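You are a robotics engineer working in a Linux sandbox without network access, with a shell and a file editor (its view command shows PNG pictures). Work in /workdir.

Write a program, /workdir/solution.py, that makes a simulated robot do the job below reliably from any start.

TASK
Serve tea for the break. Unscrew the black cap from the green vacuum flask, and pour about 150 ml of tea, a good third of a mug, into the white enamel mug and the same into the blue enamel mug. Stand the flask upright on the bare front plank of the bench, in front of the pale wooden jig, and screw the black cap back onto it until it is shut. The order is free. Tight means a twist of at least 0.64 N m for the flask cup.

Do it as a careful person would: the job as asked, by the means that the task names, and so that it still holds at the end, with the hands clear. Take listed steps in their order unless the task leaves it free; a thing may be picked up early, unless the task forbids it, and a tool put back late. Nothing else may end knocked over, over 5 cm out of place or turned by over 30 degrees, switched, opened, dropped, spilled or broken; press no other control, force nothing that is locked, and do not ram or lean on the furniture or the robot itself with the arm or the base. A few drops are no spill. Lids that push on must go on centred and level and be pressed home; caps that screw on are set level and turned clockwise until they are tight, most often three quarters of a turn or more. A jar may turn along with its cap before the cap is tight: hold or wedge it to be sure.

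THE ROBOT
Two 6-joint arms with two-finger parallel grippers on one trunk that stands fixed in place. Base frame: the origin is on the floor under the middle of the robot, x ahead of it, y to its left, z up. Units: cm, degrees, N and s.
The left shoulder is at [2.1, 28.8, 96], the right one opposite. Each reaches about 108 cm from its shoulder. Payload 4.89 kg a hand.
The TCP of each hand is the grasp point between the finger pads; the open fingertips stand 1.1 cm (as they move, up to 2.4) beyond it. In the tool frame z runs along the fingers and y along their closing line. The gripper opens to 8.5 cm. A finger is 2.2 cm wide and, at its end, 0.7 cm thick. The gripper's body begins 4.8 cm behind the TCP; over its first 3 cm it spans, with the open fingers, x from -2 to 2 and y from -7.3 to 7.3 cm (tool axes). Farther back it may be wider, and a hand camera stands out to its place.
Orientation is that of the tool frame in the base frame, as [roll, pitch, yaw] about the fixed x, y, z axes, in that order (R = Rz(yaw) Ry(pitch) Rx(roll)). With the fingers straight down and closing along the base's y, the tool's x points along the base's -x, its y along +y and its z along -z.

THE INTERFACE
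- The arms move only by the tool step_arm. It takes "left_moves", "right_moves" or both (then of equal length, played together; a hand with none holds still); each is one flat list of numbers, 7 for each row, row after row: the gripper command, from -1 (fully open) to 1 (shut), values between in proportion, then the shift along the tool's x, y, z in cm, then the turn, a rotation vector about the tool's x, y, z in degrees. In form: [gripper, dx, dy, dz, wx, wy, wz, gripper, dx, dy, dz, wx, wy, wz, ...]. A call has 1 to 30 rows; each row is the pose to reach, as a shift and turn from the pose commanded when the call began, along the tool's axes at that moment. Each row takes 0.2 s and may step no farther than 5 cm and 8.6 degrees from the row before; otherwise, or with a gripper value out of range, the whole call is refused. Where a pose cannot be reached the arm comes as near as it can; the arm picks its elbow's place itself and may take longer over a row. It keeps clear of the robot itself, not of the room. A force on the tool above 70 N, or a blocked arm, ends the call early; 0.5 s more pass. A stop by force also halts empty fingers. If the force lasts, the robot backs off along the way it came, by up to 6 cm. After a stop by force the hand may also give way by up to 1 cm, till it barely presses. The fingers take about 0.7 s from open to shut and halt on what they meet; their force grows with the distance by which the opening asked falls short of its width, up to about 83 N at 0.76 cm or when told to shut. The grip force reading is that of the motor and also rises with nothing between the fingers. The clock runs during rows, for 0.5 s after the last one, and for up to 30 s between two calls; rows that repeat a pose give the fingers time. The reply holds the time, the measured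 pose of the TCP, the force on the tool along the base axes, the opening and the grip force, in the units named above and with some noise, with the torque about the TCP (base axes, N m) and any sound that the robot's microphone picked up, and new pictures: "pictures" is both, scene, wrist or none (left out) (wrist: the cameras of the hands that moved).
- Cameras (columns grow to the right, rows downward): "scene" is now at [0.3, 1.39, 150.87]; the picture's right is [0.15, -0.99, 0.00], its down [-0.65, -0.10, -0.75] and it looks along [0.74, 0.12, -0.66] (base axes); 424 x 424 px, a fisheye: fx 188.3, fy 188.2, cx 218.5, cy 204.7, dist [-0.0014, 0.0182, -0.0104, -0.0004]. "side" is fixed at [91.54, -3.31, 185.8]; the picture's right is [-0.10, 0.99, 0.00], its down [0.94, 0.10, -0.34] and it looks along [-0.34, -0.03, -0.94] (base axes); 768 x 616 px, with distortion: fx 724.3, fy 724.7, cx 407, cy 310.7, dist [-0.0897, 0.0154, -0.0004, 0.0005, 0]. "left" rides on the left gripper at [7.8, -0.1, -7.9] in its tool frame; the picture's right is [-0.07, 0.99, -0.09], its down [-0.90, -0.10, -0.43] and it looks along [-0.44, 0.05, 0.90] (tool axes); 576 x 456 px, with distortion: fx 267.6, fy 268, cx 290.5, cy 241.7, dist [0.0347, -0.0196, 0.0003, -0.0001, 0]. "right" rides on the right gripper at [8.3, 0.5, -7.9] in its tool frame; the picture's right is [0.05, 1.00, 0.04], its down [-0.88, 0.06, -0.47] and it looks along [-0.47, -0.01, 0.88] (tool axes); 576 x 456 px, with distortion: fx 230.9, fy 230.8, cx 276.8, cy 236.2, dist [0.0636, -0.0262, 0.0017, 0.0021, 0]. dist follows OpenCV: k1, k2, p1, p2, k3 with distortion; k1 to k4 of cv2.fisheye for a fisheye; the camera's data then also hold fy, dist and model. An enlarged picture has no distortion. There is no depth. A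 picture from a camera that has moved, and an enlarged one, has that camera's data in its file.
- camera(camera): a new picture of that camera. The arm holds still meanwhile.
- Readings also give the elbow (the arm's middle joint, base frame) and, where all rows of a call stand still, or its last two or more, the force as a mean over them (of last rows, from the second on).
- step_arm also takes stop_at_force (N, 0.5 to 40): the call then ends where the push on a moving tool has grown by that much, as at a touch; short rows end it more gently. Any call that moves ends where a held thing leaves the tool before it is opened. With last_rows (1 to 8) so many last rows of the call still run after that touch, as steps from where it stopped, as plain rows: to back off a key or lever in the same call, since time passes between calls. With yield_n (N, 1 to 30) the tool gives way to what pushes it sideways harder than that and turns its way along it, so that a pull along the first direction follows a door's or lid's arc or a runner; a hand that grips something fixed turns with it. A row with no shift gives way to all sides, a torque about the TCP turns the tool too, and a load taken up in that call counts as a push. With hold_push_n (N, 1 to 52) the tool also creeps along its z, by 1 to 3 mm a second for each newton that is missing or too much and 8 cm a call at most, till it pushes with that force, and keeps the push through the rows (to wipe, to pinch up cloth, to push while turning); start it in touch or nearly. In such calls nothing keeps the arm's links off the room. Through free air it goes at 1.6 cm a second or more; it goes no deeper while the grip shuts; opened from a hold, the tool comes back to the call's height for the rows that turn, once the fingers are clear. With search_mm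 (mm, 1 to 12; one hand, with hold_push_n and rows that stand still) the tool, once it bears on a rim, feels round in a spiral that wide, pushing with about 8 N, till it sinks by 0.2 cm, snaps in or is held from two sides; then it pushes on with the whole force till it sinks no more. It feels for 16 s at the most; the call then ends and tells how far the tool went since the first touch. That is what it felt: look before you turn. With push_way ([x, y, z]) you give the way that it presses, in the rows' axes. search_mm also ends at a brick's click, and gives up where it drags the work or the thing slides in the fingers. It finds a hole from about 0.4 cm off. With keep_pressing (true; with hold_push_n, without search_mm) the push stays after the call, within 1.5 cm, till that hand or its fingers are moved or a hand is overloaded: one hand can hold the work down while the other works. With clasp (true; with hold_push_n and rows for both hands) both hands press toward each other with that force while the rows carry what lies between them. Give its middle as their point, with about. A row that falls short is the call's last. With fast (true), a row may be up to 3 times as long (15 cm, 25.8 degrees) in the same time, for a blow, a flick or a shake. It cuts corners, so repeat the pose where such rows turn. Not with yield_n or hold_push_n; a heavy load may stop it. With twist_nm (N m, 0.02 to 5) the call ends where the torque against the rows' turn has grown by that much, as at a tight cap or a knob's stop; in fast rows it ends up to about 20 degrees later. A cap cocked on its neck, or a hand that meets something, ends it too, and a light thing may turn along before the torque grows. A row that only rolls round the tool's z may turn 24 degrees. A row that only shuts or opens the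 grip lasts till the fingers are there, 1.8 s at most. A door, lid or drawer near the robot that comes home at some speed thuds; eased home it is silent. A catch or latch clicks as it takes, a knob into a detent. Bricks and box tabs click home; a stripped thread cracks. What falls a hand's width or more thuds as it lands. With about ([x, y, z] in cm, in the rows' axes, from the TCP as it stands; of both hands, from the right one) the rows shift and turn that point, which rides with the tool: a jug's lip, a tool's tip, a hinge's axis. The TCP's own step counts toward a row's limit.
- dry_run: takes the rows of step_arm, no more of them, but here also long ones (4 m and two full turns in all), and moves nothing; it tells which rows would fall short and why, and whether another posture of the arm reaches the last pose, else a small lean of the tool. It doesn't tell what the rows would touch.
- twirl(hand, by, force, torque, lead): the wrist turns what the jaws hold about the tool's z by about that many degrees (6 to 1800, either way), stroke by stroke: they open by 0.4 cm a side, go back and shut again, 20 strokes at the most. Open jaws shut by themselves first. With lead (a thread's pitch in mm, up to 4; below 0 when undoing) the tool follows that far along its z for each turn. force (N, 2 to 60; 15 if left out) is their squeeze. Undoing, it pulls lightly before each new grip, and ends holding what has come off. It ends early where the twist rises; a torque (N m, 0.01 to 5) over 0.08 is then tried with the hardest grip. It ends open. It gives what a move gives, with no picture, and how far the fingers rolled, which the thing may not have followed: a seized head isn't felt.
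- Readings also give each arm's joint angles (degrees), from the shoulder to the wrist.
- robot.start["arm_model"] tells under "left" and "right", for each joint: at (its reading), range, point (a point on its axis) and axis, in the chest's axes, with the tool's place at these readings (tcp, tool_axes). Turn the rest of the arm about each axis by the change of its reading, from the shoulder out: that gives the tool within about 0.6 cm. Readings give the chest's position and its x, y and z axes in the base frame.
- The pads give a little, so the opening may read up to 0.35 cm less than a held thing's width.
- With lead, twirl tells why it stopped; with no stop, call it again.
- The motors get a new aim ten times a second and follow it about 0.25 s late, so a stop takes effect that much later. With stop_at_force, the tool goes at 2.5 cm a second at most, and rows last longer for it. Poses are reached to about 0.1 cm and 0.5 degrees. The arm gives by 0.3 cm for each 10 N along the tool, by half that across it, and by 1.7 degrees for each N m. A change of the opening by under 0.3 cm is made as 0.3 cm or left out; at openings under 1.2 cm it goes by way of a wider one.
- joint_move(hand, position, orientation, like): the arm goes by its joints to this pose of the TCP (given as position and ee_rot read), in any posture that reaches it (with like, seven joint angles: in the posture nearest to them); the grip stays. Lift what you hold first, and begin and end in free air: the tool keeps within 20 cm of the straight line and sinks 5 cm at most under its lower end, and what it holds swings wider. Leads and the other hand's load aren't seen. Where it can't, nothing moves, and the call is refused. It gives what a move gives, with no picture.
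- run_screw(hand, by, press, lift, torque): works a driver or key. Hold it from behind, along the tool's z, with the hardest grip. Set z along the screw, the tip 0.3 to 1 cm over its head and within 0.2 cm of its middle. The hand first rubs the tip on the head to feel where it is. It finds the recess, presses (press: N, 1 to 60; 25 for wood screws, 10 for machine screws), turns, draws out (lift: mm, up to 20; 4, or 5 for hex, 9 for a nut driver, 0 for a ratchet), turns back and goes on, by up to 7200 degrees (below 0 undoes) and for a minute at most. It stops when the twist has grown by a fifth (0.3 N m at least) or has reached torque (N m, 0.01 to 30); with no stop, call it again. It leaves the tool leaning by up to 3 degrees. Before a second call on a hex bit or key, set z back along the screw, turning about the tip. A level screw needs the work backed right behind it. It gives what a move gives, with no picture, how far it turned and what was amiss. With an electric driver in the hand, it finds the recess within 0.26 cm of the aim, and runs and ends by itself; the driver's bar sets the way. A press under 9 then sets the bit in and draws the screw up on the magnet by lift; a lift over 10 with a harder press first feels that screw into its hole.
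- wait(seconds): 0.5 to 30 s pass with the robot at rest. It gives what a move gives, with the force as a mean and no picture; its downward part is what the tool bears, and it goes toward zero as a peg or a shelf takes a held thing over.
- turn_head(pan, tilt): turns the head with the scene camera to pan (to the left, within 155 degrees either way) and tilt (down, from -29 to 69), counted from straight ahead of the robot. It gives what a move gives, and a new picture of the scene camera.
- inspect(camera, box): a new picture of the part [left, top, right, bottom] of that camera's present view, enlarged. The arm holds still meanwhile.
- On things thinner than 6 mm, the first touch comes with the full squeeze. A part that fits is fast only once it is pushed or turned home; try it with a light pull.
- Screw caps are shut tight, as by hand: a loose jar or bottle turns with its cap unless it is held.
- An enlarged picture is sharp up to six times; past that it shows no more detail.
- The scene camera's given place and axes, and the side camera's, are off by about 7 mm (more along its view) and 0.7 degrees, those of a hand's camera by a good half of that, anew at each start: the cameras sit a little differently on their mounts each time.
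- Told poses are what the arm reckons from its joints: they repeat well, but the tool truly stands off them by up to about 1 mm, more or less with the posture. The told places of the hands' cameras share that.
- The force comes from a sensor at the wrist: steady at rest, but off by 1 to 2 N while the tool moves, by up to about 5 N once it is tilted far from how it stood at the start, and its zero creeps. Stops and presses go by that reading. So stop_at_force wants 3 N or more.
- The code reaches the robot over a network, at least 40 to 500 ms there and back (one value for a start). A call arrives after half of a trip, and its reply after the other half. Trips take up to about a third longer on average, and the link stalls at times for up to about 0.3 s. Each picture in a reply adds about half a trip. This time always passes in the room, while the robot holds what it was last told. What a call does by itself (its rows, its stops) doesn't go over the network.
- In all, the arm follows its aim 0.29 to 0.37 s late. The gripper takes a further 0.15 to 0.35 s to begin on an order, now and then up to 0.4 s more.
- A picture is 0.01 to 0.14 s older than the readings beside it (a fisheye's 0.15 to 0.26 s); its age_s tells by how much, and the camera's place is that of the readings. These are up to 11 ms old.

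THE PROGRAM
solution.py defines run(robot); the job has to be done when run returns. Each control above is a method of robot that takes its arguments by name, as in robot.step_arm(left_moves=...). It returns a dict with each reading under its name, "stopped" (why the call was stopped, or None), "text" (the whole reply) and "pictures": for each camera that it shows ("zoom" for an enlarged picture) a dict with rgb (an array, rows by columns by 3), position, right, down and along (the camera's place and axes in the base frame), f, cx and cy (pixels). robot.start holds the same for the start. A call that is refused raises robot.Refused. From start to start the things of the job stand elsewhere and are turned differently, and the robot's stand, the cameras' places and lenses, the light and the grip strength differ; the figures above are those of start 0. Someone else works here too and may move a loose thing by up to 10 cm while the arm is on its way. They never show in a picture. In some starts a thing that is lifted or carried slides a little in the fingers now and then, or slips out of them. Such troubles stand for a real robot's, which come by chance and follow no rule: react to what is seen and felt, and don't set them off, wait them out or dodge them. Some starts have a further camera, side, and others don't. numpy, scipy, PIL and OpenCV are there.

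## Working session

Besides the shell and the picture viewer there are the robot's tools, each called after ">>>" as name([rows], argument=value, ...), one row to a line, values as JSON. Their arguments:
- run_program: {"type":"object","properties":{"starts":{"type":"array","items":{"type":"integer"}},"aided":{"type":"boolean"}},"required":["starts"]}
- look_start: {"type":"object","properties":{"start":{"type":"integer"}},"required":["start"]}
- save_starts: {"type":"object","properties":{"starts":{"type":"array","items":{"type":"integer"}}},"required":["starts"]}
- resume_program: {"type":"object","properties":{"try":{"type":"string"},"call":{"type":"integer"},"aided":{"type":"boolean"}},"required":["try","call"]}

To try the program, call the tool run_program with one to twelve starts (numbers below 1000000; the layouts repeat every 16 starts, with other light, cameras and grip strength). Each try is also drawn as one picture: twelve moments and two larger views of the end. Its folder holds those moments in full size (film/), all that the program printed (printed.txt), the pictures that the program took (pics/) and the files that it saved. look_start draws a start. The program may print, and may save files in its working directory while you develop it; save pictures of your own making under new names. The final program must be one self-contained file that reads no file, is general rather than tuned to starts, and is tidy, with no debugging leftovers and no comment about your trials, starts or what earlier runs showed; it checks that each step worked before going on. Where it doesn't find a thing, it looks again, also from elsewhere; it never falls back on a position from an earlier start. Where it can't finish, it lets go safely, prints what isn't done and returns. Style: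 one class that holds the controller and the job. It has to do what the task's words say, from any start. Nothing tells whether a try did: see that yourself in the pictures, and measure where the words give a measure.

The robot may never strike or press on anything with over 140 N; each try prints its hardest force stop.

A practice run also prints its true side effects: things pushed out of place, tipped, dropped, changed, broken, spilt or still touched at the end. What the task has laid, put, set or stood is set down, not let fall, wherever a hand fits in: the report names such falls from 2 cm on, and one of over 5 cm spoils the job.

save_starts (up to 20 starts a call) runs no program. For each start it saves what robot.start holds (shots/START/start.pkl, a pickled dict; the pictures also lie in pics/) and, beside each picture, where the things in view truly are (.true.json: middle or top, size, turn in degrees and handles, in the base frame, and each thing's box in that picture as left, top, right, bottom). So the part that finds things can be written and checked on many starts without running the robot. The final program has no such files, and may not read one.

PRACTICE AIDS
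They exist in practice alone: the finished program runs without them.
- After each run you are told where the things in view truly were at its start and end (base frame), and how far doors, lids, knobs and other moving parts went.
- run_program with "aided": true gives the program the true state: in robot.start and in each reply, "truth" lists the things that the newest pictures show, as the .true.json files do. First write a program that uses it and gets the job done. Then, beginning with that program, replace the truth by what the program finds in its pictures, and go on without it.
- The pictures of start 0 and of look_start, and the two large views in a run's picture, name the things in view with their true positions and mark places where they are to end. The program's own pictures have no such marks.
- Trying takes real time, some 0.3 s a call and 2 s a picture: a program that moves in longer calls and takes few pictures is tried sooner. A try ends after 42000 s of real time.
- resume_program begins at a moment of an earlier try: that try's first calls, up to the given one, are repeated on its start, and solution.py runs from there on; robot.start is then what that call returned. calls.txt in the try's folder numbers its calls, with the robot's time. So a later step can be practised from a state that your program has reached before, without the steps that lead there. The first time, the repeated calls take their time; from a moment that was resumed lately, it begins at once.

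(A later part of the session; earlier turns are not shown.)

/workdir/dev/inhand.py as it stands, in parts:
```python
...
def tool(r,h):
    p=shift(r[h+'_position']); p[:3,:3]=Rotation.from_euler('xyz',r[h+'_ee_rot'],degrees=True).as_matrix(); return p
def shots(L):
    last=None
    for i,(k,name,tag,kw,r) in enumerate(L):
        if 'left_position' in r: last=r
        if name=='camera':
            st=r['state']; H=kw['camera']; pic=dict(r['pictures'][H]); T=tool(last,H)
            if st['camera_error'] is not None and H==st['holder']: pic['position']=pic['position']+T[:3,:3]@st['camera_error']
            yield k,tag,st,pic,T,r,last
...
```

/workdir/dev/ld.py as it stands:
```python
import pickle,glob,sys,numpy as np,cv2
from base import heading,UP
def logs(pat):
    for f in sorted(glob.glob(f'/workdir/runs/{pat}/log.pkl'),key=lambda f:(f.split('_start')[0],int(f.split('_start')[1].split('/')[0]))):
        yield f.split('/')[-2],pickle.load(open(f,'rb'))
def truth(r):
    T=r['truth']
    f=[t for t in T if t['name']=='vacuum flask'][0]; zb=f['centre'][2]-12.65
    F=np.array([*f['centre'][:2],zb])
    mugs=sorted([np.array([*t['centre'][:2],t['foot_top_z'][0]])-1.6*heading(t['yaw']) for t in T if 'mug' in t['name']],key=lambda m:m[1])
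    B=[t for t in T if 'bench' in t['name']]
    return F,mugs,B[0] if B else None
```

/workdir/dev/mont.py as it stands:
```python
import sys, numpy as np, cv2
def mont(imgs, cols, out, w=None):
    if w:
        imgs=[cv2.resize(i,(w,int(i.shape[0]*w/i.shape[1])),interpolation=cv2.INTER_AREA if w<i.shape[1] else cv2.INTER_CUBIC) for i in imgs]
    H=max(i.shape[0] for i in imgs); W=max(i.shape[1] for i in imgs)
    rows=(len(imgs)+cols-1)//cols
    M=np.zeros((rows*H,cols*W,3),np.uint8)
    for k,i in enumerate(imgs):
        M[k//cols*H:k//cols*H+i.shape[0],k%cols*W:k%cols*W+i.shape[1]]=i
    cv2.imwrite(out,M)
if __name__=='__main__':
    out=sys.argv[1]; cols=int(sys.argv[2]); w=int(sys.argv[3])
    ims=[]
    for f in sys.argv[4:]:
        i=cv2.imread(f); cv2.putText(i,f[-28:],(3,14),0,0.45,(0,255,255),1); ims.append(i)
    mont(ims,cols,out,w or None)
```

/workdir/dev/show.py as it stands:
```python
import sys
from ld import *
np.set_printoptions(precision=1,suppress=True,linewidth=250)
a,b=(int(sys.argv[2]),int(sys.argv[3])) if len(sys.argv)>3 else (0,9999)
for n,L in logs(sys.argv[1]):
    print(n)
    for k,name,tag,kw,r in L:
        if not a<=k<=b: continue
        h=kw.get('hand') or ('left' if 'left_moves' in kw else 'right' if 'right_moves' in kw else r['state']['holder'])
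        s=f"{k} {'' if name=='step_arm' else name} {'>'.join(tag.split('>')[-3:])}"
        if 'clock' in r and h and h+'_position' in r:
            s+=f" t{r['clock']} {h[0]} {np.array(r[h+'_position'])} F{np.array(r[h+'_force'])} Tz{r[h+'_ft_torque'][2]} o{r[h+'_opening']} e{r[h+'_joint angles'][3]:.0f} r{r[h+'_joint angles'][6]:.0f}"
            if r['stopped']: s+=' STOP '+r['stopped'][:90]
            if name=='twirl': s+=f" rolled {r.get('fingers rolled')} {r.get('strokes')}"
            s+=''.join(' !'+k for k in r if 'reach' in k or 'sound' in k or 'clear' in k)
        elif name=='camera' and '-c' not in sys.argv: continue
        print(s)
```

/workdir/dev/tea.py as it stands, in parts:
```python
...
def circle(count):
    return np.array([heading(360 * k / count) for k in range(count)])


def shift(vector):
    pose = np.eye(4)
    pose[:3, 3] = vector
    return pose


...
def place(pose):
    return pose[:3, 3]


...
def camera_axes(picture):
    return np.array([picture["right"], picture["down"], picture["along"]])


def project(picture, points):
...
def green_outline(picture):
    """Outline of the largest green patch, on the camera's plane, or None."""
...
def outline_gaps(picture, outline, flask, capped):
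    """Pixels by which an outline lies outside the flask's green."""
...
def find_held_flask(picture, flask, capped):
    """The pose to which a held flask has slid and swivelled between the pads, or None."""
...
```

>>> run_program(starts=[32,33,34,35,36,37,38,39,40,41,42,43], aided=true)

```text
start 32: the program ran to its end; ended at 106 s after 55 calls; force stops 0; side effects: none; picture: runs/010_start32/film.png
truly, at the start (base frame, cm): vacuum flask middle [83.7, -4.8, 89.3], turned 156.0 degrees; enamel mug middle [75.6, 9.1, 80.6], turned -100.0 degrees; enamel mug middle [73.0, -34.7, 80.6], turned -171.0 degrees; bare bench front top [81.2, -0.8, 76.6], turned -89.0 degrees; flask cup middle [83.7, -4.8, 99.8], turned 156.0 degrees
truly, at the end (base frame, cm): vacuum flask middle [79.9, -8.0, 89.3], turned 153.0 degrees; enamel mug middle [75.6, 9.1, 80.6], turned -100.0 degrees; enamel mug middle [73.0, -34.7, 80.6], turned -171.0 degrees; bare bench front top [81.2, -0.8, 76.6], turned -89.0 degrees; raffia tie middle [94.0, -4.0, 76.8]; flask cup middle [96.2, -6.4, 80.6], turned -88.0 degrees; raffia tie middle [96.9, -6.6, 77.1]; raffia tie middle [97.3, -7.6, 77.1]; raffia tie middle [97.5, -7.9, 76.8]; raffia tie middle [98.3, -5.5, 76.8]; raffia tie middle [99.1, -1.6, 76.8]; raffia tie middle [98.9, -6.6, 77.2]; raffia tie middle [99.6, -7.0, 77.0]; raffia tie middle [100.0, -3.7, 76.8]; raffia tie middle [101.0, -7.4, 76.8]; red-marked batten middle [108.3, -5.2, 83.7], turned -89.0 degrees
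Trouble: the right hand was stopped: stopped in row 7 (right hand): the held thing left the tool; the commanded pose is now the measured one.
Not done: unscrew the cap, fill the left mug, fill the right mug, screw the cap on tight.

start 33: the program ran to its end; ended at 380 s after 145 calls; force stops 0; side effects: none; picture: runs/010_start33/film.png
truly, at the start (base frame, cm): vacuum flask middle [75.4, 17.3, 88.7], turned 18.0 degrees; enamel mug middle [79.8, 37.3, 80.0], turned -176.0 degrees; enamel mug middle [76.1, -3.7, 80.0], turned -84.0 degrees; bare bench front top [80.9, 5.6, 76.0], turned -89.0 degrees; flask cup middle [75.4, 17.3, 99.2], turned 18.0 degrees
truly, at the end (base frame, cm): vacuum flask middle [75.8, 16.2, 88.7], turned -172.0 degrees; enamel mug middle [79.8, 37.3, 80.0], turned -176.0 degrees; enamel mug middle [76.1, -3.7, 80.0], turned -84.0 degrees; bare bench front top [80.9, 5.6, 76.0], turned -89.0 degrees; flask cup middle [75.8, 16.2, 99.2], turned 136.0 degrees; raffia tie middle [92.1, -2.1, 76.3]; raffia tie middle [95.9, 1.9, 76.2]; raffia tie middle [98.9, 4.8, 76.2]; raffia tie middle [97.2, -0.7, 76.5]; raffia tie middle [98.1, 0.9, 76.2]; raffia tie middle [97.2, -1.5, 76.2]; raffia tie middle [99.8, 2.7, 76.2]; raffia tie middle [98.0, -1.2, 76.6]; raffia tie middle [99.5, -0.6, 76.5]
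64.5 [[1.1, 1.0], [7.1, 2.0]] 67 [[1.0, 1.1], [0.0, 0.0]] 68 [[1.0, 1.1], [-4.1, 2.0]] 
The left mug holds about 150 ml.
The right mug holds about 150 ml.
Tea is served.

start 34: the program ran to its end; ended at 144 s after 54 calls; force stops 0; side effects: none; picture: runs/010_start34/film.png
truly, at the start (base frame, cm): vacuum flask middle [83.3, 12.0, 89.5], turned 142.0 degrees; enamel mug middle [93.8, 23.6, 80.9], turned 160.0 degrees; enamel mug middle [90.7, -18.6, 80.9], turned -21.0 degrees; bare bench front top [87.1, -2.6, 76.9], turned -94.0 degrees; flask cup middle [83.3, 12.0, 100.2], turned -139.0 degrees
truly, at the end (base frame, cm): vacuum flask middle [82.8, -2.1, 89.5], turned -54.0 degrees; enamel mug middle [93.8, 23.6, 80.9], turned 160.0 degrees; enamel mug middle [90.7, -18.6, 80.9], turned -21.0 degrees; bare bench front top [87.1, -2.6, 76.9], turned -94.0 degrees; raffia tie middle [96.7, -8.0, 77.1]; raffia tie middle [100.7, -6.8, 77.1]; raffia tie middle [102.7, -10.6, 77.4]; raffia tie middle [102.5, -10.8, 77.1]; raffia tie middle [104.8, -4.9, 77.1]; raffia tie middle [103.7, -8.7, 77.1]; raffia tie middle [101.5, -13.9, 77.4]; raffia tie middle [104.5, -9.2, 77.5]; raffia tie middle [105.6, -7.1, 77.1]; flask cup middle [79.8, -42.2, 80.2], turned 162.0 degrees; raffia tie middle [106.2, -10.8, 77.1]
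Trouble: the right hand was stopped: stopped in row 19 (right hand): the held thing left the tool; the commanded pose is now the measured one.
Not done: unscrew the cap, fill the left mug, fill the right mug, screw the cap on tight.

start 35: the program ran to its end; ended at 218 s after 111 calls; force stops 0; side effects: none; picture: runs/010_start35/film.png
truly, at the start (base frame, cm): vacuum flask middle [73.4, 1.6, 89.7], turned 79.0 degrees; enamel mug middle [89.1, 37.2, 81.1], turned 129.0 degrees; enamel mug middle [85.5, -19.1, 81.1], turned 46.0 degrees; bare bench front top [82.4, -1.0, 77.1], turned -90.0 degrees; flask cup middle [73.4, 1.6, 100.3], turned 125.0 degrees
truly, at the end (base frame, cm): vacuum flask middle [77.6, -3.9, 89.7], turned 74.0 degrees; enamel mug middle [89.1, 37.2, 81.1], turned 129.0 degrees; enamel mug middle [85.5, -19.1, 81.1], turned 46.0 degrees; bare bench front top [82.4, -1.0, 77.1], turned -90.0 degrees; flask cup middle [77.6, -3.9, 100.3], turned 75.0 degrees; raffia tie middle [95.4, -4.6, 77.3]; raffia tie middle [96.6, -8.2, 77.7]; raffia tie middle [96.8, -7.8, 77.5]; raffia tie middle [98.5, -8.4, 77.3]; raffia tie middle [99.4, -6.1, 77.3]; raffia tie middle [99.0, -7.9, 77.7]; raffia tie middle [100.2, -2.2, 77.3]; raffia tie middle [101.1, -4.3, 77.3]; raffia tie middle [100.5, -10.4, 77.6]; raffia tie middle [102.0, -8.0, 77.3]
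64.5 [[0.9, 1.0], [25.5, 6.1]] 67 [[0.9, 1.0], [15.3, -6.1]] 68 [[1.0, 1.0], [7.1, 1.0]] 
The left mug holds about 150 ml.
The right mug holds about 150 ml.
Tea is served.

start 36: the program ran to its end; ended at 277 s after 115 calls; force stops 0; side effects: none; picture: runs/010_start36/film.png
truly, at the start (base frame, cm): vacuum flask middle [79.0, -15.3, 90.4], turned -125.0 degrees; enamel mug middle [80.9, 23.7, 81.8], turned -169.0 degrees; enamel mug middle [84.5, -45.4, 81.8], turned 114.0 degrees; bare bench front top [86.3, -9.8, 77.8], turned -96.0 degrees; flask cup middle [79.0, -15.3, 101.0], turned -125.0 degrees
truly, at the end (base frame, cm): vacuum flask middle [83.6, 5.8, 90.4], turned -142.0 degrees; enamel mug middle [80.9, 23.7, 81.8], turned -169.0 degrees; enamel mug middle [84.5, -45.4, 81.8], turned 114.0 degrees; bare bench front top [86.3, -9.8, 77.8], turned -96.0 degrees; flask cup middle [83.6, 5.8, 101.0], turned 125.0 degrees; raffia tie middle [101.1, -15.4, 78.0]; raffia tie middle [103.9, -12.8, 78.0]; raffia tie middle [102.7, -16.6, 78.0]; raffia tie middle [101.5, -18.9, 78.0]; raffia tie middle [101.1, -19.9, 78.2]; raffia tie middle [102.1, -18.4, 78.4]; raffia tie middle [103.1, -17.7, 78.4]; raffia tie middle [104.6, -15.0, 78.0]; raffia tie middle [104.5, -18.4, 78.3]; raffia tie middle [105.1, -18.8, 78.0]
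64.5 [[1.1, 1.1], [9.2, -1.0]] 67 [[1.1, 1.1], [40.8, 2.0]] 68 [[1.2, 1.1], [-5.1, 3.1]] 
The right mug holds about 150 ml.
The left mug holds about 150 ml.
Tea is served.

start 37: the program ran to its end; ended at 254 s after 129 calls; force stops 0; side effects: none; picture: runs/010_start37/film.png
truly, at the start (base frame, cm): vacuum flask middle [83.5, -16.1, 88.9], turned -143.0 degrees; enamel mug middle [76.0, 18.2, 80.2], turned 32.0 degrees; enamel mug middle [75.0, -28.7, 80.2], turned -150.0 degrees; bare bench front top [81.1, 6.1, 76.3], turned -84.0 degrees; flask cup middle [83.5, -16.1, 99.4], turned -143.0 degrees
truly, at the end (base frame, cm): vacuum flask middle [79.2, -11.7, 88.9], turned -165.0 degrees; enamel mug middle [76.0, 18.2, 80.2], turned 32.0 degrees; enamel mug middle [75.0, -28.7, 80.2], turned -150.0 degrees; bare bench front top [81.1, 6.1, 76.3], turned -84.0 degrees; flask cup middle [79.2, -11.7, 99.4], turned -30.0 degrees; raffia tie middle [95.1, -3.1, 76.7]; raffia tie middle [95.3, 0.0, 76.6]; raffia tie middle [96.6, 3.6, 76.5]; raffia tie middle [97.8, 0.3, 76.5]; raffia tie middle [99.0, 0.4, 76.9]; raffia tie middle [98.5, 2.7, 76.5]; raffia tie middle [100.2, 1.2, 76.8]; raffia tie middle [99.0, 6.7, 76.5]; raffia tie middle [100.1, 4.7, 76.5]; raffia tie middle [101.3, 1.1, 76.5]; red-marked batten middle [108.5, 3.8, 83.3], turned -84.0 degrees
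64.5 [[0.9, 1.0], [16.3, 0.0]] 67 [[1.0, 0.9], [14.3, 1.0]] 68 [[0.9, 0.9], [-18.3, 1.0]] 
The left mug holds about 150 ml.
The right mug holds about 150 ml.
Tea is served.

start 38: the program ran to its end; ended at 288 s after 146 calls; force stops 0; side effects: none; picture: runs/010_start38/film.png
truly, at the start (base frame, cm): vacuum flask middle [88.2, -8.9, 89.4], turned -74.0 degrees; enamel mug middle [87.9, 21.4, 80.8], turned 49.0 degrees; enamel mug middle [90.2, -30.3, 80.8], turned 82.0 degrees; bare bench front top [88.7, -2.9, 76.8], turned -91.0 degrees; flask cup middle [88.2, -8.9, 100.1], turned 44.0 degrees
truly, at the end (base frame, cm): vacuum flask middle [86.3, 3.9, 89.4], turned -74.0 degrees; enamel mug middle [87.9, 21.4, 80.8], turned 49.0 degrees; enamel mug middle [90.2, -30.3, 80.8], turned 82.0 degrees; bare bench front top [88.7, -2.9, 76.8], turned -91.0 degrees; flask cup middle [86.3, 3.9, 100.0], turned 126.0 degrees; raffia tie middle [101.9, -6.0, 77.0]; raffia tie middle [104.4, -9.1, 77.3]; raffia tie middle [104.7, -10.6, 77.0]; raffia tie middle [105.6, -8.3, 77.0]; raffia tie middle [105.9, -9.4, 77.6]; raffia tie middle [106.6, -4.4, 77.0]; raffia tie middle [106.8, -8.4, 77.4]; raffia tie middle [107.4, -6.5, 77.0]; raffia tie middle [107.0, -9.9, 77.3]; raffia tie middle [108.2, -10.2, 77.0]; red-marked batten middle [115.6, -8.4, 83.9], turned -91.0 degrees
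64.5 [[0.9, 0.9], [-15.3, 2.0]] 67 [[1.0, 0.9], [15.3, 0.0]] 68 [[0.9, 0.9], [0.0, -3.1]] 
The right mug holds about 150 ml.
The left mug holds about 150 ml.
Tea is served.

start 39: the program ran to its end; ended at 267 s after 111 calls; force stops 0; side effects: none; picture: runs/010_start39/film.png
truly, at the start (base frame, cm): vacuum flask middle [91.5, 12.8, 90.1], turned -71.0 degrees; enamel mug middle [81.6, 44.6, 81.4], turned -73.0 degrees; enamel mug middle [93.1, -19.2, 81.4], turned 56.0 degrees; bare bench front top [85.0, 5.5, 77.4], turned -85.0 degrees
truly, at the end (base frame, cm): vacuum flask middle [81.3, -7.9, 90.1], turned -92.0 degrees; enamel mug middle [81.6, 44.6, 81.4], turned -73.0 degrees; enamel mug middle [93.1, -19.2, 81.4], turned 56.0 degrees; bare bench front top [85.0, 5.5, 77.4], turned -85.0 degrees; flask cup middle [81.3, -7.9, 100.6], turned 91.0 degrees; raffia tie middle [100.4, 3.2, 77.6]; raffia tie middle [101.0, 1.0, 78.1]; raffia tie middle [101.2, -0.8, 78.0]; raffia tie middle [101.3, 1.1, 78.0]; raffia tie middle [101.8, -0.3, 77.6]; raffia tie middle [102.4, 2.1, 77.6]; raffia tie middle [102.9, 6.1, 77.6]; raffia tie middle [104.0, 0.7, 78.0]; raffia tie middle [104.0, 4.1, 77.6]; raffia tie middle [105.3, 0.5, 77.6]; red-marked batten middle [112.4, 3.1, 84.5], turned -84.0 degrees
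64.5 [[1.3, 1.1], [35.7, -2.0]] 67 [[1.2, 1.1], [5.1, -2.0]] 68 [[1.2, 1.2], [-11.2, -2.0]] 
The left mug holds about 150 ml.
The right mug holds about 150 ml.
Tea is served.

start 40: the program ran to its end; ended at 75 s after 60 calls; force stops 0; side effects: flask is still touched; picture: runs/010_start40/film.png
truly, at the start (base frame, cm): vacuum flask middle [91.7, -16.2, 89.0], turned -91.0 degrees; enamel mug middle [92.4, 16.3, 80.4], turned 156.0 degrees; enamel mug middle [79.7, -48.2, 80.4], turned 171.0 degrees; bare bench front top [90.1, -8.5, 76.4], turned -93.0 degrees
truly, at the end (base frame, cm): vacuum flask middle [89.6, -14.3, 89.4], turned -88.0 degrees; enamel mug middle [92.4, 16.3, 80.4], turned 156.0 degrees; enamel mug middle [79.7, -48.2, 80.4], turned 171.0 degrees; bare bench front top [90.1, -8.5, 76.4], turned -93.0 degrees; flask cup middle [92.9, -13.5, 99.4], turned -48.0 degrees; raffia tie middle [104.3, -16.6, 76.8]; raffia tie middle [104.7, -13.4, 76.6]; raffia tie middle [105.9, -16.7, 76.6]; raffia tie middle [106.4, -15.9, 76.9]; raffia tie middle [106.9, -14.4, 76.6]; raffia tie middle [107.3, -16.9, 77.0]; raffia tie middle [107.9, -10.5, 76.6]; raffia tie middle [108.7, -12.6, 76.6]; raffia tie middle [109.3, -15.0, 77.0]; raffia tie middle [109.4, -16.4, 76.6]; red-marked batten middle [116.9, -14.7, 83.5], turned -93.0 degrees
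Trouble: the flask could not be stood on the plank.
Trouble: the flask could not be stood on the plank.
Not done: unscrew the cap, fill the left mug, fill the right mug, screw the cap on tight, stand the flask on the plank.

start 41: the program ran to its end; ended at 274 s after 111 calls; force stops 0; side effects: none; picture: runs/010_start41/film.png
truly, at the start (base frame, cm): vacuum flask middle [76.2, -13.2, 90.1], turned -101.0 degrees; enamel mug middle [78.8, 14.3, 81.5], turned -65.0 degrees; enamel mug middle [81.5, -49.4, 81.5], turned 5.0 degrees; bare bench front top [83.9, -11.3, 77.5], turned -96.0 degrees; flask cup middle [76.2, -13.2, 100.7], turned -101.0 degrees
truly, at the end (base frame, cm): vacuum flask middle [80.4, 0.0, 90.1], turned 159.0 degrees; enamel mug middle [78.8, 14.3, 81.5], turned -65.0 degrees; enamel mug middle [81.5, -49.4, 81.5], turned 5.0 degrees; bare bench front top [83.9, -11.3, 77.5], turned -96.0 degrees; flask cup middle [80.4, 0.0, 100.7], turned 19.0 degrees; raffia tie middle [95.2, -17.8, 77.9]; raffia tie middle [96.5, -18.8, 77.8]; raffia tie middle [98.3, -17.0, 77.7]; raffia tie middle [99.0, -20.4, 77.7]; raffia tie middle [100.2, -18.2, 77.7]; raffia tie middle [101.5, -14.4, 77.7]; raffia tie middle [100.8, -20.1, 78.1]; raffia tie middle [102.2, -16.6, 77.7]; raffia tie middle [102.4, -21.1, 78.0]; raffia tie middle [102.7, -20.4, 77.7]
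64.5 [[0.9, 0.9], [4.1, 2.0]] 67 [[0.9, 0.9], [34.7, 0.0]] 68 [[0.9, 0.9], [5.1, 0.0]] 
The right mug holds about 150 ml.
The left mug holds about 150 ml.
Tea is served.

start 42: the program ran to its end; ended at 228 s after 109 calls; force stops 0; side effects: none; picture: runs/010_start42/film.png
truly, at the start (base frame, cm): vacuum flask middle [81.4, 6.9, 88.9], turned 174.0 degrees; enamel mug middle [78.9, 24.5, 80.3], turned 70.0 degrees; enamel mug middle [79.0, -6.9, 80.3], turned -76.0 degrees; flask cup middle [81.4, 6.9, 99.5], turned -160.0 degrees
truly, at the end (base frame, cm): vacuum flask middle [85.5, 7.9, 88.9], turned 163.0 degrees; enamel mug middle [78.9, 24.5, 80.3], turned 70.0 degrees; enamel mug middle [79.0, -6.9, 80.3], turned -76.0 degrees; flask cup middle [85.5, 7.9, 99.5], turned -89.0 degrees; raffia tie middle [98.7, 2.8, 76.7]; raffia tie middle [101.2, 5.0, 76.5]; raffia tie middle [103.6, 1.9, 76.5]; raffia tie middle [103.7, 2.0, 76.9]; raffia tie middle [104.3, 4.3, 76.5]; raffia tie middle [104.7, 3.1, 76.9]; raffia tie middle [104.8, 2.0, 76.8]; raffia tie middle [104.9, 8.3, 76.5]; raffia tie middle [105.9, 6.2, 76.5]; raffia tie middle [107.0, 2.6, 76.5]; red-marked batten middle [114.3, 5.0, 83.4], turned -87.0 degrees
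64.5 [[0.9, 0.9], [-1.0, 3.1]] 67 [[0.9, 0.9], [-21.4, 0.0]] 68 [[0.9, 0.9], [1.0, 0.0]] 
The right mug holds about 150 ml.
The left mug holds about 150 ml.
Tea is served.

start 43: the program ran to its end; ended at 263 s after 144 calls; force stops 0; side effects: none; picture: runs/010_start43/film.png
truly, at the start (base frame, cm): vacuum flask middle [89.2, -18.4, 89.4], turned -162.0 degrees; enamel mug middle [87.6, 8.9, 80.8], turned 73.0 degrees; enamel mug middle [78.1, -41.8, 80.8], turned 131.0 degrees; bare bench front top [87.7, -4.5, 76.8], turned -96.0 degrees
truly, at the end (base frame, cm): vacuum flask middle [83.6, -10.0, 89.4], turned -171.0 degrees; enamel mug middle [87.6, 8.9, 80.8], turned 73.0 degrees; enamel mug middle [78.1, -41.8, 80.8], turned 131.0 degrees; bare bench front top [87.7, -4.5, 76.8], turned -96.0 degrees; flask cup middle [83.6, -10.0, 100.0], turned -87.0 degrees; raffia tie middle [99.5, -14.6, 77.3]; raffia tie middle [101.7, -10.2, 77.0]; raffia tie middle [103.0, -13.5, 77.0]; raffia tie middle [104.1, -11.2, 77.0]; raffia tie middle [105.1, -13.2, 77.5]; raffia tie middle [105.3, -12.7, 77.5]; raffia tie middle [105.8, -15.2, 77.2]; raffia tie middle [105.4, -7.4, 77.0]; raffia tie middle [106.1, -9.6, 77.0]; raffia tie middle [106.6, -13.3, 77.0]; red-marked batten middle [114.1, -12.1, 83.9], turned -95.0 degrees
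64.5 [[0.9, 0.8], [15.3, 4.1]] 67 [[0.9, 0.8], [21.4, 0.0]] 68 [[0.9, 0.8], [-11.2, 2.0]] 
The right mug holds about 150 ml.
The left mug holds about 150 ml.
Tea is served.
```

```bash
cd /workdir/dev; python3 ev.py '010_*'; python3 show.py 010_start32 38 46;  python3 show.py 010_start34 38 46; python3 show.py 010_start40 26 45; python3 inhand.py 010_start40 | tail -16
```

```text
010_start32 left t105 w170 e31 tw-370; capslide 42 rest_cap>move [-29.  -25.9  15.9] 87; STOP 42 rest_cap>move stopped in row 7 (right hand): the held thing left the tool; the commanded pose is now the measured ; capslide 43 clear_capper>set_grip [-13.   -7.4  -0.1] 98; capslide 44 raise_capper>move [-0.4 -0.5 11.5] 96; capslide 45 clear_capper>move [ -7.1 -23.9   5.1] 96
010_start33 left t379 w505 e26 slide 39 uncap>unscrew [-0.2 -0.1 -0.7]; tw-386 it turns too hard, or the strokes slip, at about 2.06 N m; slide 40 uncap>unscrew [-0.1  0.  -0.3]; tw-125 it turns too hard, or the strokes slip, at about 2.12 N m; slide 41 uncap>unscrew [-0.   0.   0.3]; tw-330; capslide 47 rest_cap>move [ 0.2 -0.  -0.9] 0; regrip; regrip; SEARCH 129 stopped in row 3 (right hand): it sank and bears again, or is held from two sides; the commanded pose is now the measured one; capslide 131 tighten>move [-0.5  0.   0.2] 1; slide 132 recap>tighten [-0.3 -0.  -0.3]; tw376
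010_start34 left t143 w195 e28 slide 39 uncap>unscrew [-0.2  0.  -0.5]; tw-730; capslide 41 rest_cap>move [ 0.1 -0.1 27.4] 0; STOP 41 rest_cap>move stopped in row 19 (right hand): the held thing left the tool; the commanded pose is now the measured; capslide 44 clear_capper>move [ -7.4 -23.8   5.3] 0
010_start35 left t218 w309 e29 tw-380; tw368
010_start36 right t277 w342 e26 tw-650; capslide 101 tighten>move [-0.1 -0.1 -0.3] 0; slide 102 recap>tighten [-0.1  0.  -0.3]; tw384
010_start37 left t254 w304 e31 regrip; tw-550; slide 65 carry>guide [-0.3  0.  -0. ]; slide 116 recap>tighten [-0.1 -0.1 -0.3]; capslide 116 recap>tighten [0.1 0.  0.3] 0; tw384
010_start38 right t288 w395 e24 tw-470; slide 95 dose>weigh [ 0.  -0.3 -0. ]; slide 108 carry>guide [-0.1  0.3 -0. ]; SEARCH 130 None; capslide 131 tighten>set_grip [ 0.4 -0.1 -0.4] 1; capslide 133 recap>tighten [-0.5  0.3  0.5] 0; tw360; slide 139 carry>guide [ 0.1 -0.1  0.3]
010_start39 left t266 w314 e27 tw-550; capslide 96 tighten>set_grip [ 0.3 -0.1  0.2] 0; capslide 97 tighten>move [-0.2  0.1 -0.4] 0; tw350
010_start40 right t74 w101 e60 
010_start41 right t274 w370 e28 slide 39 uncap>unscrew [-0.2  0.   0.3]; tw-756; SEARCH 95 stopped in row 3 (left hand): it sank and bears again, or is held from two sides; the commanded pose is now the measured one; capslide 97 tighten>move [ 0.1 -0.3 -0.2] 0; slide 98 recap>tighten [-0.1  0.  -0.4]; capslide 98 recap>tighten [0.2 0.3 0.3] 0; tw359
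010_start42 right t228 w308 e26 tw-470; slide 96 recap>tighten [-0.1  0.  -0.3]; tw350
010_start43 right t263 w359 e29 tw-460; tw358
010_start32
38  uncap>unscrew>set_grip t51.3 r [80.1 -8.1 99.7] F[-0.2  0.7  1. ] Tz0.01 o7.29 e44 r42
39 twirl attempt>uncap>unscrew t75.1 r [ 80.   -8.  100.7] F[ 0.2 -0.3  0.5] Tz0.0 o7.2 e44 r-147 STOP it has come off its thread and is still held rolled -370.0 3
40  rest_cap>raise_capper>move t77.8 r [ 79.9  -8.  107.7] F[-0.5 -0.4  0.6] Tz0.0 o7.2 e31 r-147
41  uncap>rest_cap>move t83.9 r [ 79.5 -58.  107.6] F[0.1 0.2 0.2] Tz0.02 o7.2 e52 r-133
42  uncap>rest_cap>move t86.0 r [ 79.4 -58.   96.2] F[ 0.6  0.4 -0.7] Tz0.01 o1.56 e66 r-133 STOP stopped in row 7 (right hand): the held thing left the tool; the commanded pose is now the
43  attempt>clear_capper>set_grip t87.9 r [ 79.5 -58.   96.2] F[-0.6  0.8  0.1] Tz0.0 o8.51 e66 r-133
44  clear_capper>raise_capper>move t91.6 r [ 79.4 -58.  107.7] F[-0.3 -0.1 -0.1] Tz0.0 o8.51 e52 r-133
45  attempt>clear_capper>move t94.5 r [ 59.4 -73.  112.8] F[-0.4 -0.5  0.6] Tz-0.01 o8.51 e75 r-153
46  bring>carry>guide t96.3 l [79.9 -7.9 91.2] F[-1.2  1.2 -7.7] Tz-0.14 o7.2 e74 r0
010_start34
38  uncap>unscrew>set_grip t57.2 r [ 79.5  -5.9 100.2] F[-1.7 -2.5  3. ] Tz0.0 o7.24 e43 r43
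39 twirl attempt>uncap>unscrew t117.3 r [ 78.9  -5.8 101.3] F[-0.8  0.1 -0.2] Tz-0.02 o7.2 e42 r-146 STOP it has come off its thread and is still held rolled -730.0 5
40  rest_cap>raise_capper>move t120.0 r [ 78.9  -5.8 108.1] F[-0.2  0.4 -0.8] Tz-0.02 o7.2 e28 r-146
41  uncap>rest_cap>move t124.5 r [ 79.6 -42.  107.9] F[-0.3  0.9  0.3] Tz-0.01 o5.53 e56 r-120 STOP stopped in row 19 (right hand): the held thing left the tool; the commanded pose is now th
42  attempt>clear_capper>set_grip t126.7 r [ 79.6 -42.  107.9] F[-0.6  0.4  0.3] Tz0.0 o8.52 e56 r-120
43  clear_capper>raise_capper>move t127.8 r [ 79.6 -42.  108. ] F[-0.3  0.4  0.2] Tz-0.01 o8.52 e56 r-120
44  attempt>clear_capper>move t130.8 r [ 59.6 -57.1 113. ] F[0.  0.2 0. ] Tz-0.02 o8.52 e85 r-140
45  bring>carry>guide t132.5 l [79.4 -6.  91.6] F[-0.3 -3.7 -8.7] Tz0.39 o7.28 e78 r-0
010_start40
27  attempt>take_flask>set_grip t36.0 r [ 91.6 -16.3  89.4] F[-2.9  0.8 -2.9] Tz-0.28 o7.2 e74 r-1
28  bring>carry>guide t39.3 r [ 91.6 -16.2  91.2] F[-1.9  1.9 -0.4] Tz-0.29 o7.16 e74 r-1
30  bring>carry>guide t41.6 r [ 91.7 -16.2  92.5] F[ -1.4   2.1 -10.4] Tz-0.29 o7.16 e74 r-1
32  bring>carry>guide t43.6 r [ 90.5 -16.2  91.7] F[-1.2  1.9 -9.6] Tz-0.23 o7.16 e69 r-2
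34  bring>carry>guide t45.5 r [ 90.5 -16.1  92.5] F[ -0.8   2.3 -10.4] Tz-0.3 o7.16 e69 r-2
36  bring>carry>guide t47.2 r [ 88.1 -15.9  92.8] F[ -1.3   2.2 -10.1] Tz-0.31 o7.16 e81 r-1
38  bring>carry>guide t49.4 r [ 90.5 -14.3  91.5] F[2.7 0.8 2.9] Tz-0.25 o7.16 e62 r-3
40  bring>lower>probe t51.1 r [ 90.4 -14.3  91.5] F[-0.2  2.3 -7.2] Tz-0.29 o7.16 e62 r-3 STOP stopped in row 2 (right hand): the force on the tool changed by as much as was asked; the 
42  attempt>clear_capper>set_grip t52.5 l [ 45.   35.  129.9] F[-0.2  0.   0. ] Tz0.02 o8.52 e76 r-10
43  clear_capper>raise_capper>move t59.3 l [ 45.   35.  107.4] F[ 0.1 -0.1 -0.2] Tz0.02 o8.52 e114 r-10
44  attempt>clear_capper>move t62.3 l [ 25.   50.  112.4] F[ 0.1 -0.3 -0.1] Tz0.02 o8.52 e120 r-64
45  bring>carry>guide t63.4 r [ 90.2 -14.2  91.5] F[0.6 1.9 4.1] Tz-0.26 o7.16 e61 r-3
26 take_flask>sight_flask err [-0.18 -0.13  0.03]
29 carry>guide true [ 0.2   0.11 -1.81] tilt -0 seen [ 0.08 -0.02 -1.75] -0.0 top [ 0.08 -0.02]
31 carry>guide true [ 0.18  0.13 -0.08] tilt 1 seen [ 0.74 -0.02  1.19] -10.5 top [-1.51 -0.02]
33 carry>guide true [-0.83  0.16 -1.14] tilt 10 seen [-0.94  0.03 -1.04] 10.8 top [1.37 0.03]
35 carry>guide true [0.16 0.09 0.04] tilt -0 seen [ 0.03 -0.01  0.08] -0.5 top [-0.06 -0.01]
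37 carry>guide true [ 0.14  0.13 -0.09] tilt 0 seen [ 1.05 -0.04  2.28] -18.3 top [-2.82 -0.04]
39 carry>guide true [-1.56  0.17 -1.91] tilt 15 seen [-0.12  0.05  0.29] -0.5 top [-0.23  0.05]
41 stand_flask>bring true [-1.61  0.19 -1.91] tilt 15 seen [-0.09  0.07  0.21] -0.3 top [-0.16  0.07]
46 carry>guide true [-1.61  0.13 -1.9 ] tilt 18 seen [-0.08  0.04  0.21] -0.4 top [-0.18  0.04]
48 stand_flask>bring true [-1.64  0.14 -1.9 ] tilt 18 seen [-0.12  0.03  0.23] -0.5 top [-0.21  0.03]
50 carry>guide true [-1.6   0.19 -1.9 ] tilt 18 seen [-0.08  0.01  0.23] -0.5 top [-0.18  0.01]
52 stand_flask>bring true [-1.65  0.17 -1.91] tilt 18 seen [-0.12  0.    0.26] -0.5 top [-0.22  0.  ]
54 carry>guide true [-1.59  0.13 -1.88] tilt 18 seen [-0.12  0.02  0.26] -0.5 top [-0.23  0.02]
56 stand_flask>bring true [-1.65  0.16 -1.88] tilt 18 seen [-0.11  0.03  0.23] -0.4 top [-0.19  0.03]
58 carry>guide true [-1.59  0.1  -1.87] tilt 19 seen [-0.09  0.    0.19] -0.3 top [-0.17  0.  ]
60 stand_flask>bring true [-1.62  0.12 -1.88] tilt 18 seen [-0.12  0.04  0.21] -0.4 top [-0.21  0.04]
```

```bash
cd /workdir/dev && cat > v1.py <<'E'
from inhand import *
from mont import mont
ims=[]
for n,L in logs(sys.argv[1]):
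    for k,tag,st,pic,T,r,last in shots(L):
        if str(k) not in sys.argv[2:]: continue
        fl=T@np.linalg.inv(st['hold']); e=find_held_flask(pic,fl,st['capped'])
        im=pic['rgb'][...,::-1].copy()
        o=green_outline(pic); P=project(pic,pic['position']+np.c_[o,np.ones(len(o))]@camera_axes(pic))
        g=outline_gaps(pic,o,e,st['capped'])
        for p,gg in zip(P,g): cv2.circle(im,(int(p[0]),int(p[1])),1,(0,255,255) if abs(gg)<2 else (0,0,255) if gg>0 else (255,0,255),-1)
        ims.append(im)
mont(ims,3,'m1.png',420)
E
python3 v1.py 010_start40 29 31 33 35 37 39; python3 show.py 010_start33 36 42; python3 - <<'E'
from ld import *
for n,L in logs('010_*'):
    out=[]
    for i,(k,name,tag,kw,r) in enumerate(L):
        if name=='twirl':
            p=L[i-1][4]; y=lambda r,nm:[t['yaw'] for t in r['truth'] if t['name']==nm][0]
            H=r['state']['holder']; C=r['state']['capper']
            out.append(f"rolled {r['fingers rolled']:.0f} flask {(y(r,'vacuum flask')-y(p,'vacuum flask')+180)%360-180:.0f} cap {(y(r,'flask cup')-y(p,'flask cup'))%360:.0f} dt {r['clock']-p['clock']:.0f} grip {r[H+'_finger_force']} {p[C+'_finger_force']}")
    print(n,' | '.join(out))
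E
```

```text
010_start33
36  attempt>uncap>move t53.7 r [ 68.2  11.9 105. ] F[-0.3  0.1  0.2] Tz-0.02 o8.51 e32 r52
37  attempt>uncap>probe t57.0 r [68.1 11.9 99. ] F[0.1 0.4 0.1] Tz0.01 o8.51 e42 r52
38  uncap>unscrew>set_grip t59.0 r [68.1 11.9 99. ] F[1.3 2.  3. ] Tz-0.01 o7.37 e43 r52
39 twirl attempt>uncap>unscrew t106.6 r [67.4 12.2 99.8] F[ 0.   0.2 -0.6] Tz-0.02 o8.51 e42 r-46 STOP it turns too hard, or the strokes slip, at about 2.06 N m rolled -386.0 5
40 twirl attempt>uncap>unscrew t137.9 r [ 66.9  12.3 100.1] F[-0.2  0.7  0. ] Tz-0.01 o8.51 e42 r-6 STOP it turns too hard, or the strokes slip, at about 2.12 N m rolled -125.0 4
41 twirl attempt>uncap>unscrew t167.4 r [ 66.9  12.4 101.1] F[ 0.4  0.1 -0.6] Tz0.0 o7.26 e41 r-152 STOP it has come off its thread and is still held rolled -330.0 3
42  rest_cap>raise_capper>move t169.9 r [ 66.9  12.4 107. ] F[-0.4  0.6 -1.7] Tz-0.01 o7.26 e29 r-152
010_start32 rolled -370 flask 0 cap 10 dt 24 grip 31.7 31.7
010_start33 rolled -386 flask 70 cap 91 dt 48 grip 35.9 38.1 | rolled -125 flask 174 cap 174 dt 31 grip 35.3 0.2 | rolled -330 flask -48 cap 316 dt 30 grip 38.0 0.0 | rolled 376 flask -27 cap 331 dt 32 grip 36.6 0.0
010_start34 rolled -730 flask 175 cap 6 dt 60 grip 50.0 55.4
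010_start35 rolled -380 flask -1 cap 20 dt 25 grip 50.8 50.3 | rolled 368 flask -3 cap 356 dt 32 grip 51.1 0.0
010_start36 rolled -650 flask 0 cap 290 dt 54 grip 51.1 51.4 | rolled 384 flask -27 cap 333 dt 32 grip 50.8 0.0
010_start37 rolled -550 flask 0 cap 190 dt 40 grip 41.4 40.9 | rolled 384 flask -25 cap 334 dt 31 grip 39.7 0.1
010_start38 rolled -470 flask 0 cap 110 dt 38 grip 70.4 71.6 | rolled 360 flask -7 cap 353 dt 31 grip 66.6 0.0
010_start39 rolled -550 flask 0 cap 190 dt 40 grip 32.6 32.3 | rolled 350 flask -10 cap 348 dt 31 grip 32.6 0.0
010_start40 
010_start41 rolled -756 flask -83 cap 64 dt 82 grip 54.1 58.1 | rolled 359 flask -22 cap 341 dt 33 grip 55.2 0.1
010_start42 rolled -470 flask 0 cap 109 dt 40 grip 85.7 89.2 | rolled 350 flask -11 cap 348 dt 32 grip 89.0 0.0
010_start43 rolled -460 flask -1 cap 99 dt 36 grip 73.6 75.9 | rolled 358 flask -14 cap 345 dt 32 grip 76.8 0.2
```

View /workdir/dev/m1.png

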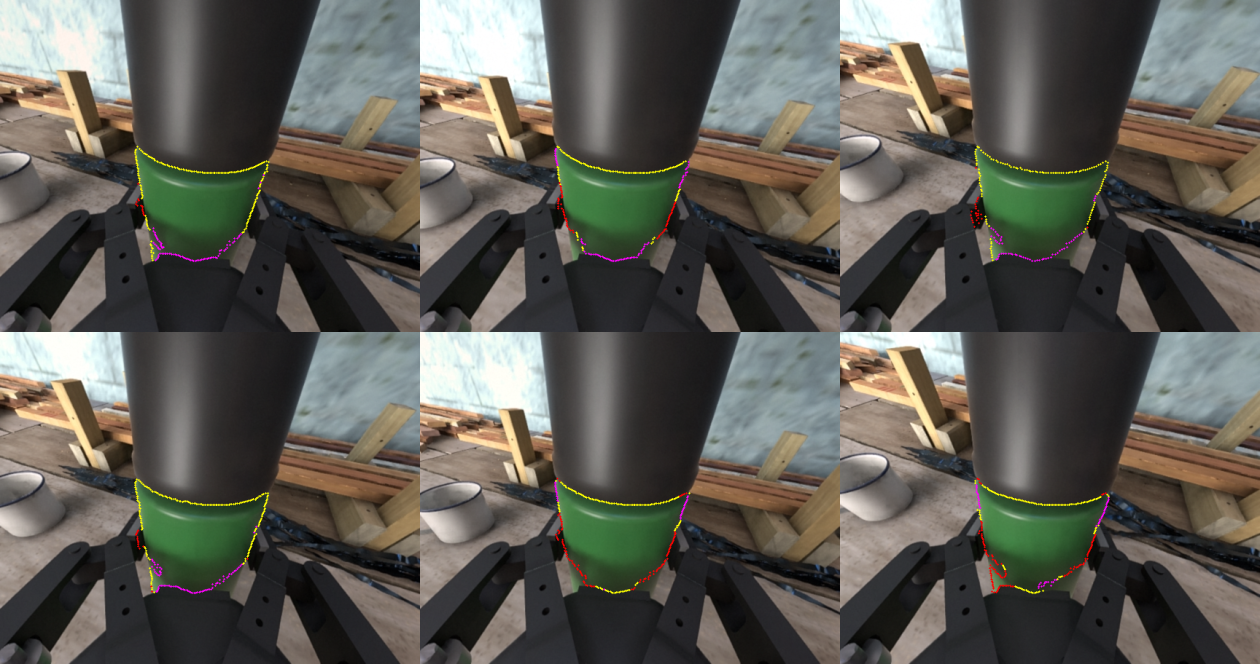

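```bash
cd /workdir && cat > solution.py <<'E'
import numpy as np
def run(robot):
    r=robot.start
    C='left' if r['left_position'][2]>r['right_position'][2] else 'right'; H='left' if C=='right' else 'right'
    def show(tag,r):
        T={t['name']:t for t in r.get('truth',[])}
        f,c=T['vacuum flask'],T['flask cup']
        print(tag,'Tz',r[C+'_ft_torque'][2],r[H+'_ft_torque'][2],'F',r[C+'_force'],'flask',f['centre'],f['yaw'],f['tilt'],'cap',c['centre'][2],c['yaw'],'roll',r[C+'_joint angles'][6],r[H+'_opening'],r[H+'_finger_force'],r['stopped'] or '')
    show('start',r)
    for k in range(14):
        a=3 if k<6 else 10
        r=robot.step_arm(**{C+'_moves':[1,0,0,0,0,0,-a/2,1,0,0,-a*0.3/360,0,0,-a]}); show(k,r)
E
```

```text
(no output)
```

>>> resume_program(try="010_start33", call=38, aided=true)

```text
start 33: the program ran to its end; ended at 77 s after 14 calls; force stops 0; side effects: flask is still touched; flask/cap is still touched; picture: runs/011_start33/film.png
truly, at the start (base frame, cm): vacuum flask middle [75.4, 17.3, 88.7], turned 18.0 degrees; enamel mug middle [79.8, 37.3, 80.0], turned -176.0 degrees; enamel mug middle [76.1, -3.7, 80.0], turned -84.0 degrees; bare bench front top [80.9, 5.6, 76.0], turned -89.0 degrees; flask cup middle [75.4, 17.3, 99.2], turned 18.0 degrees
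truly, at the end (base frame, cm): vacuum flask middle [68.1, 11.8, 88.7], turned 13.0 degrees; enamel mug middle [79.8, 37.3, 80.0], turned -176.0 degrees; enamel mug middle [76.1, -3.7, 80.0], turned -84.0 degrees; bare bench front top [80.9, 5.6, 76.0], turned -89.0 degrees; flask cup middle [68.1, 11.8, 99.3], turned 111.0 degrees; raffia tie middle [92.1, -2.1, 76.3]; raffia tie middle [95.9, 1.9, 76.2]; raffia tie middle [98.9, 4.8, 76.2]; raffia tie middle [97.2, -0.7, 76.5]; raffia tie middle [98.1, 0.9, 76.2]; raffia tie middle [97.2, -1.5, 76.2]; raffia tie middle [98.0, -1.2, 76.6]; raffia tie middle [99.8, 2.7, 76.2]; raffia tie middle [99.5, -0.6, 76.5]; raffia tie middle [100.8, -0.9, 76.2]; red-marked batten middle [108.1, 1.2, 83.1], turned -89.0 degrees
start Tz -0.01 -0.36 F [1.3, 2.0, 3.0] flask [68.0, 11.9, 88.7] 13.0 0 cap 99.2 13.0 roll 52.4 7.33 38.8 
0 Tz -0.26 -0.16 F [0.7, 2.1, 2.3] flask [68.0, 11.9, 88.7] 13.0 0 cap 99.2 15.0 roll 49.6 7.33 38.9 
1 Tz -0.25 -0.14 F [0.3, 2.4, 2.6] flask [68.1, 11.9, 88.7] 13.0 0 cap 99.2 19.0 roll 46.4 7.33 38.6 
2 Tz -0.24 -0.13 F [0.4, 1.4, 2.3] flask [68.0, 11.9, 88.7] 13.0 0 cap 99.2 21.0 roll 43.7 7.33 38.6 
3 Tz -0.2 -0.15 F [0.6, 1.8, 3.1] flask [68.1, 11.9, 88.7] 13.0 0 cap 99.2 25.0 roll 40.6 7.33 39.3 
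4 Tz -0.17 -0.23 F [0.9, 2.9, 2.8] flask [68.0, 11.9, 88.7] 13.0 0 cap 99.2 27.0 roll 37.6 7.33 38.7 
5 Tz -0.14 -0.28 F [1.4, 2.5, 2.7] flask [68.0, 11.9, 88.7] 13.0 0 cap 99.2 31.0 roll 34.4 7.33 38.2 
6 Tz -0.05 -0.36 F [0.2, 1.6, 3.6] flask [68.0, 11.9, 88.7] 13.0 0 cap 99.2 41.0 roll 24.2 7.33 38.7 
7 Tz -0.04 -0.35 F [1.8, 3.6, 2.3] flask [68.0, 11.9, 88.7] 13.0 0 cap 99.2 51.0 roll 14.4 7.33 38.6 
8 Tz -0.05 -0.39 F [0.8, 3.7, 2.0] flask [68.0, 11.9, 88.7] 13.0 0 cap 99.3 61.0 roll 4.4 7.33 38.2 
9 Tz -0.02 -0.37 F [0.9, 3.3, 2.5] flask [68.0, 11.9, 88.7] 13.0 0 cap 99.3 71.0 roll -5.5 7.33 38.7 
10 Tz -0.03 -0.36 F [0.9, 4.6, 2.9] flask [68.0, 11.9, 88.7] 13.0 0 cap 99.3 81.0 roll -15.7 7.33 38.6 
11 Tz -0.05 -0.38 F [0.3, 3.8, 3.7] flask [68.0, 11.8, 88.7] 13.0 0 cap 99.3 91.0 roll -25.7 7.33 38.8 
12 Tz -0.04 -0.44 F [1.2, 4.5, 2.3] flask [68.1, 11.8, 88.7] 13.0 0 cap 99.3 101.0 roll -35.7 7.33 38.9 
13 Tz -0.03 -0.39 F [-0.4, 4.3, 2.9] flask [68.1, 11.8, 88.7] 13.0 0 cap 99.3 111.0 roll -45.7 7.33 39.2
```

```bash
cd /workdir && cat > solution.py <<'E'
import numpy as np
def run(robot):
    r=robot.start
    C='left' if r['left_position'][2]>r['right_position'][2] else 'right'; H='left' if C=='right' else 'right'
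    def show(tag,r):
        T={t['name']:t for t in r.get('truth',[])}
        f,c=T['vacuum flask'],T['flask cup']
        print(tag,'Tz',r[C+'_ft_torque'][2],r[C+'_force'],r[C+'_position'],'f',f['centre'],f['yaw'],f['tilt'],'c',c['centre'][2],c['yaw'],c['tilt'],'r',r[C+'_joint angles'][6],r['stopped'] or '')
    show('start',r)
    for k in range(6):
        r=robot.twirl(hand=C,by=-90,force=60,torque=3,lead=-3); show(r['fingers rolled'],r)
        if k==1: robot.camera(camera=H); robot.camera(camera=C)
        if 'come off' in str(r['stopped']): break
E
cd dev; python3 - <<'E'
from inhand import *
for n,L in logs('010_*'):
    for k,tag,st,pic,T,r,last in shots(L):
        print(n,place(inv(T)@shift(pic['position'])),end=' '); break
    for i,(k,name,tag,kw,r) in enumerate(L):
        if name=='twirl':
            p=L[i-1][4]; st=p['state']; C=st['capper']; H=st['holder']
            print('hold',place(st['hold']),'depth %.1f'%((place(tool(p,H))-st['edge'])@st['inward']),p[C+'_force'],p[C+'_ft_torque'],r['fingers rolled'],end=''); break
    print()
E
```

```text
010_start32 [ 8.47 -0.12 -8.35] hold [-0.2   0.   12.87] depth 11.9 [-0.2, 0.7, 1.0] [-0.02, -0.11, 0.01] -370.0
010_start33 [ 7.87 -0.31 -8.29] hold [-0.01  0.   12.97] depth 1.9 [1.3, 2.0, 3.0] [0.05, -0.07, -0.01] -386.0
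010_start34 [ 8.3   0.41 -7.82] hold [-0.16  0.   12.97] depth 6.9 [-1.7, -2.5, 3.0] [0.0, -0.06, 0.0] -730.0
010_start35 [ 7.44 -0.13 -8.05] hold [ 0.09  0.   12.96] depth 10.1 [0.0, -0.2, 2.5] [-0.03, -0.23, 0.03] -380.0
010_start36 [ 8.1  -0.51 -7.69] hold [-0.    0.   12.99] depth 6.0 [0.2, 0.0, 0.8] [-0.02, -0.05, 0.01] -650.0
010_start37 [ 7.56  0.11 -7.77] hold [ 0.11  0.   12.97] depth 12.1 [-0.6, -1.3, 3.2] [-0.03, 0.04, 0.0] -550.0
010_start38 [ 7.76 -0.19 -8.2 ] hold [ 0.14  0.   13.02] depth 4.2 [-0.6, -0.5, 3.5] [0.05, -0.01, 0.0] -470.0
010_start39 [ 7.57 -0.21 -8.09] hold [ 0.04  0.   13.04] depth 8.9 [1.0, 2.6, 3.6] [-0.03, 0.2, -0.01] -550.0
010_start40 [ 7.71 -0.35 -8.16] 
010_start41 [ 7.42 -0.49 -7.71] hold [ 0.05  0.   13.04] depth 5.2 [-1.0, 1.2, 3.3] [0.0, -0.01, 0.01] -756.0
010_start42 [ 7.69 -0.6  -7.88] hold [ 0.04  0.   12.99] depth 10.1 [-0.3, 1.5, 0.3] [0.26, 0.0, 0.03] -470.0
010_start43 [ 7.88  0.59 -7.67] hold [ 0.06  0.   13.13] depth 0.0 [0.0, 0.8, 0.9] [-0.03, 0.07, 0.03] -460.0
```

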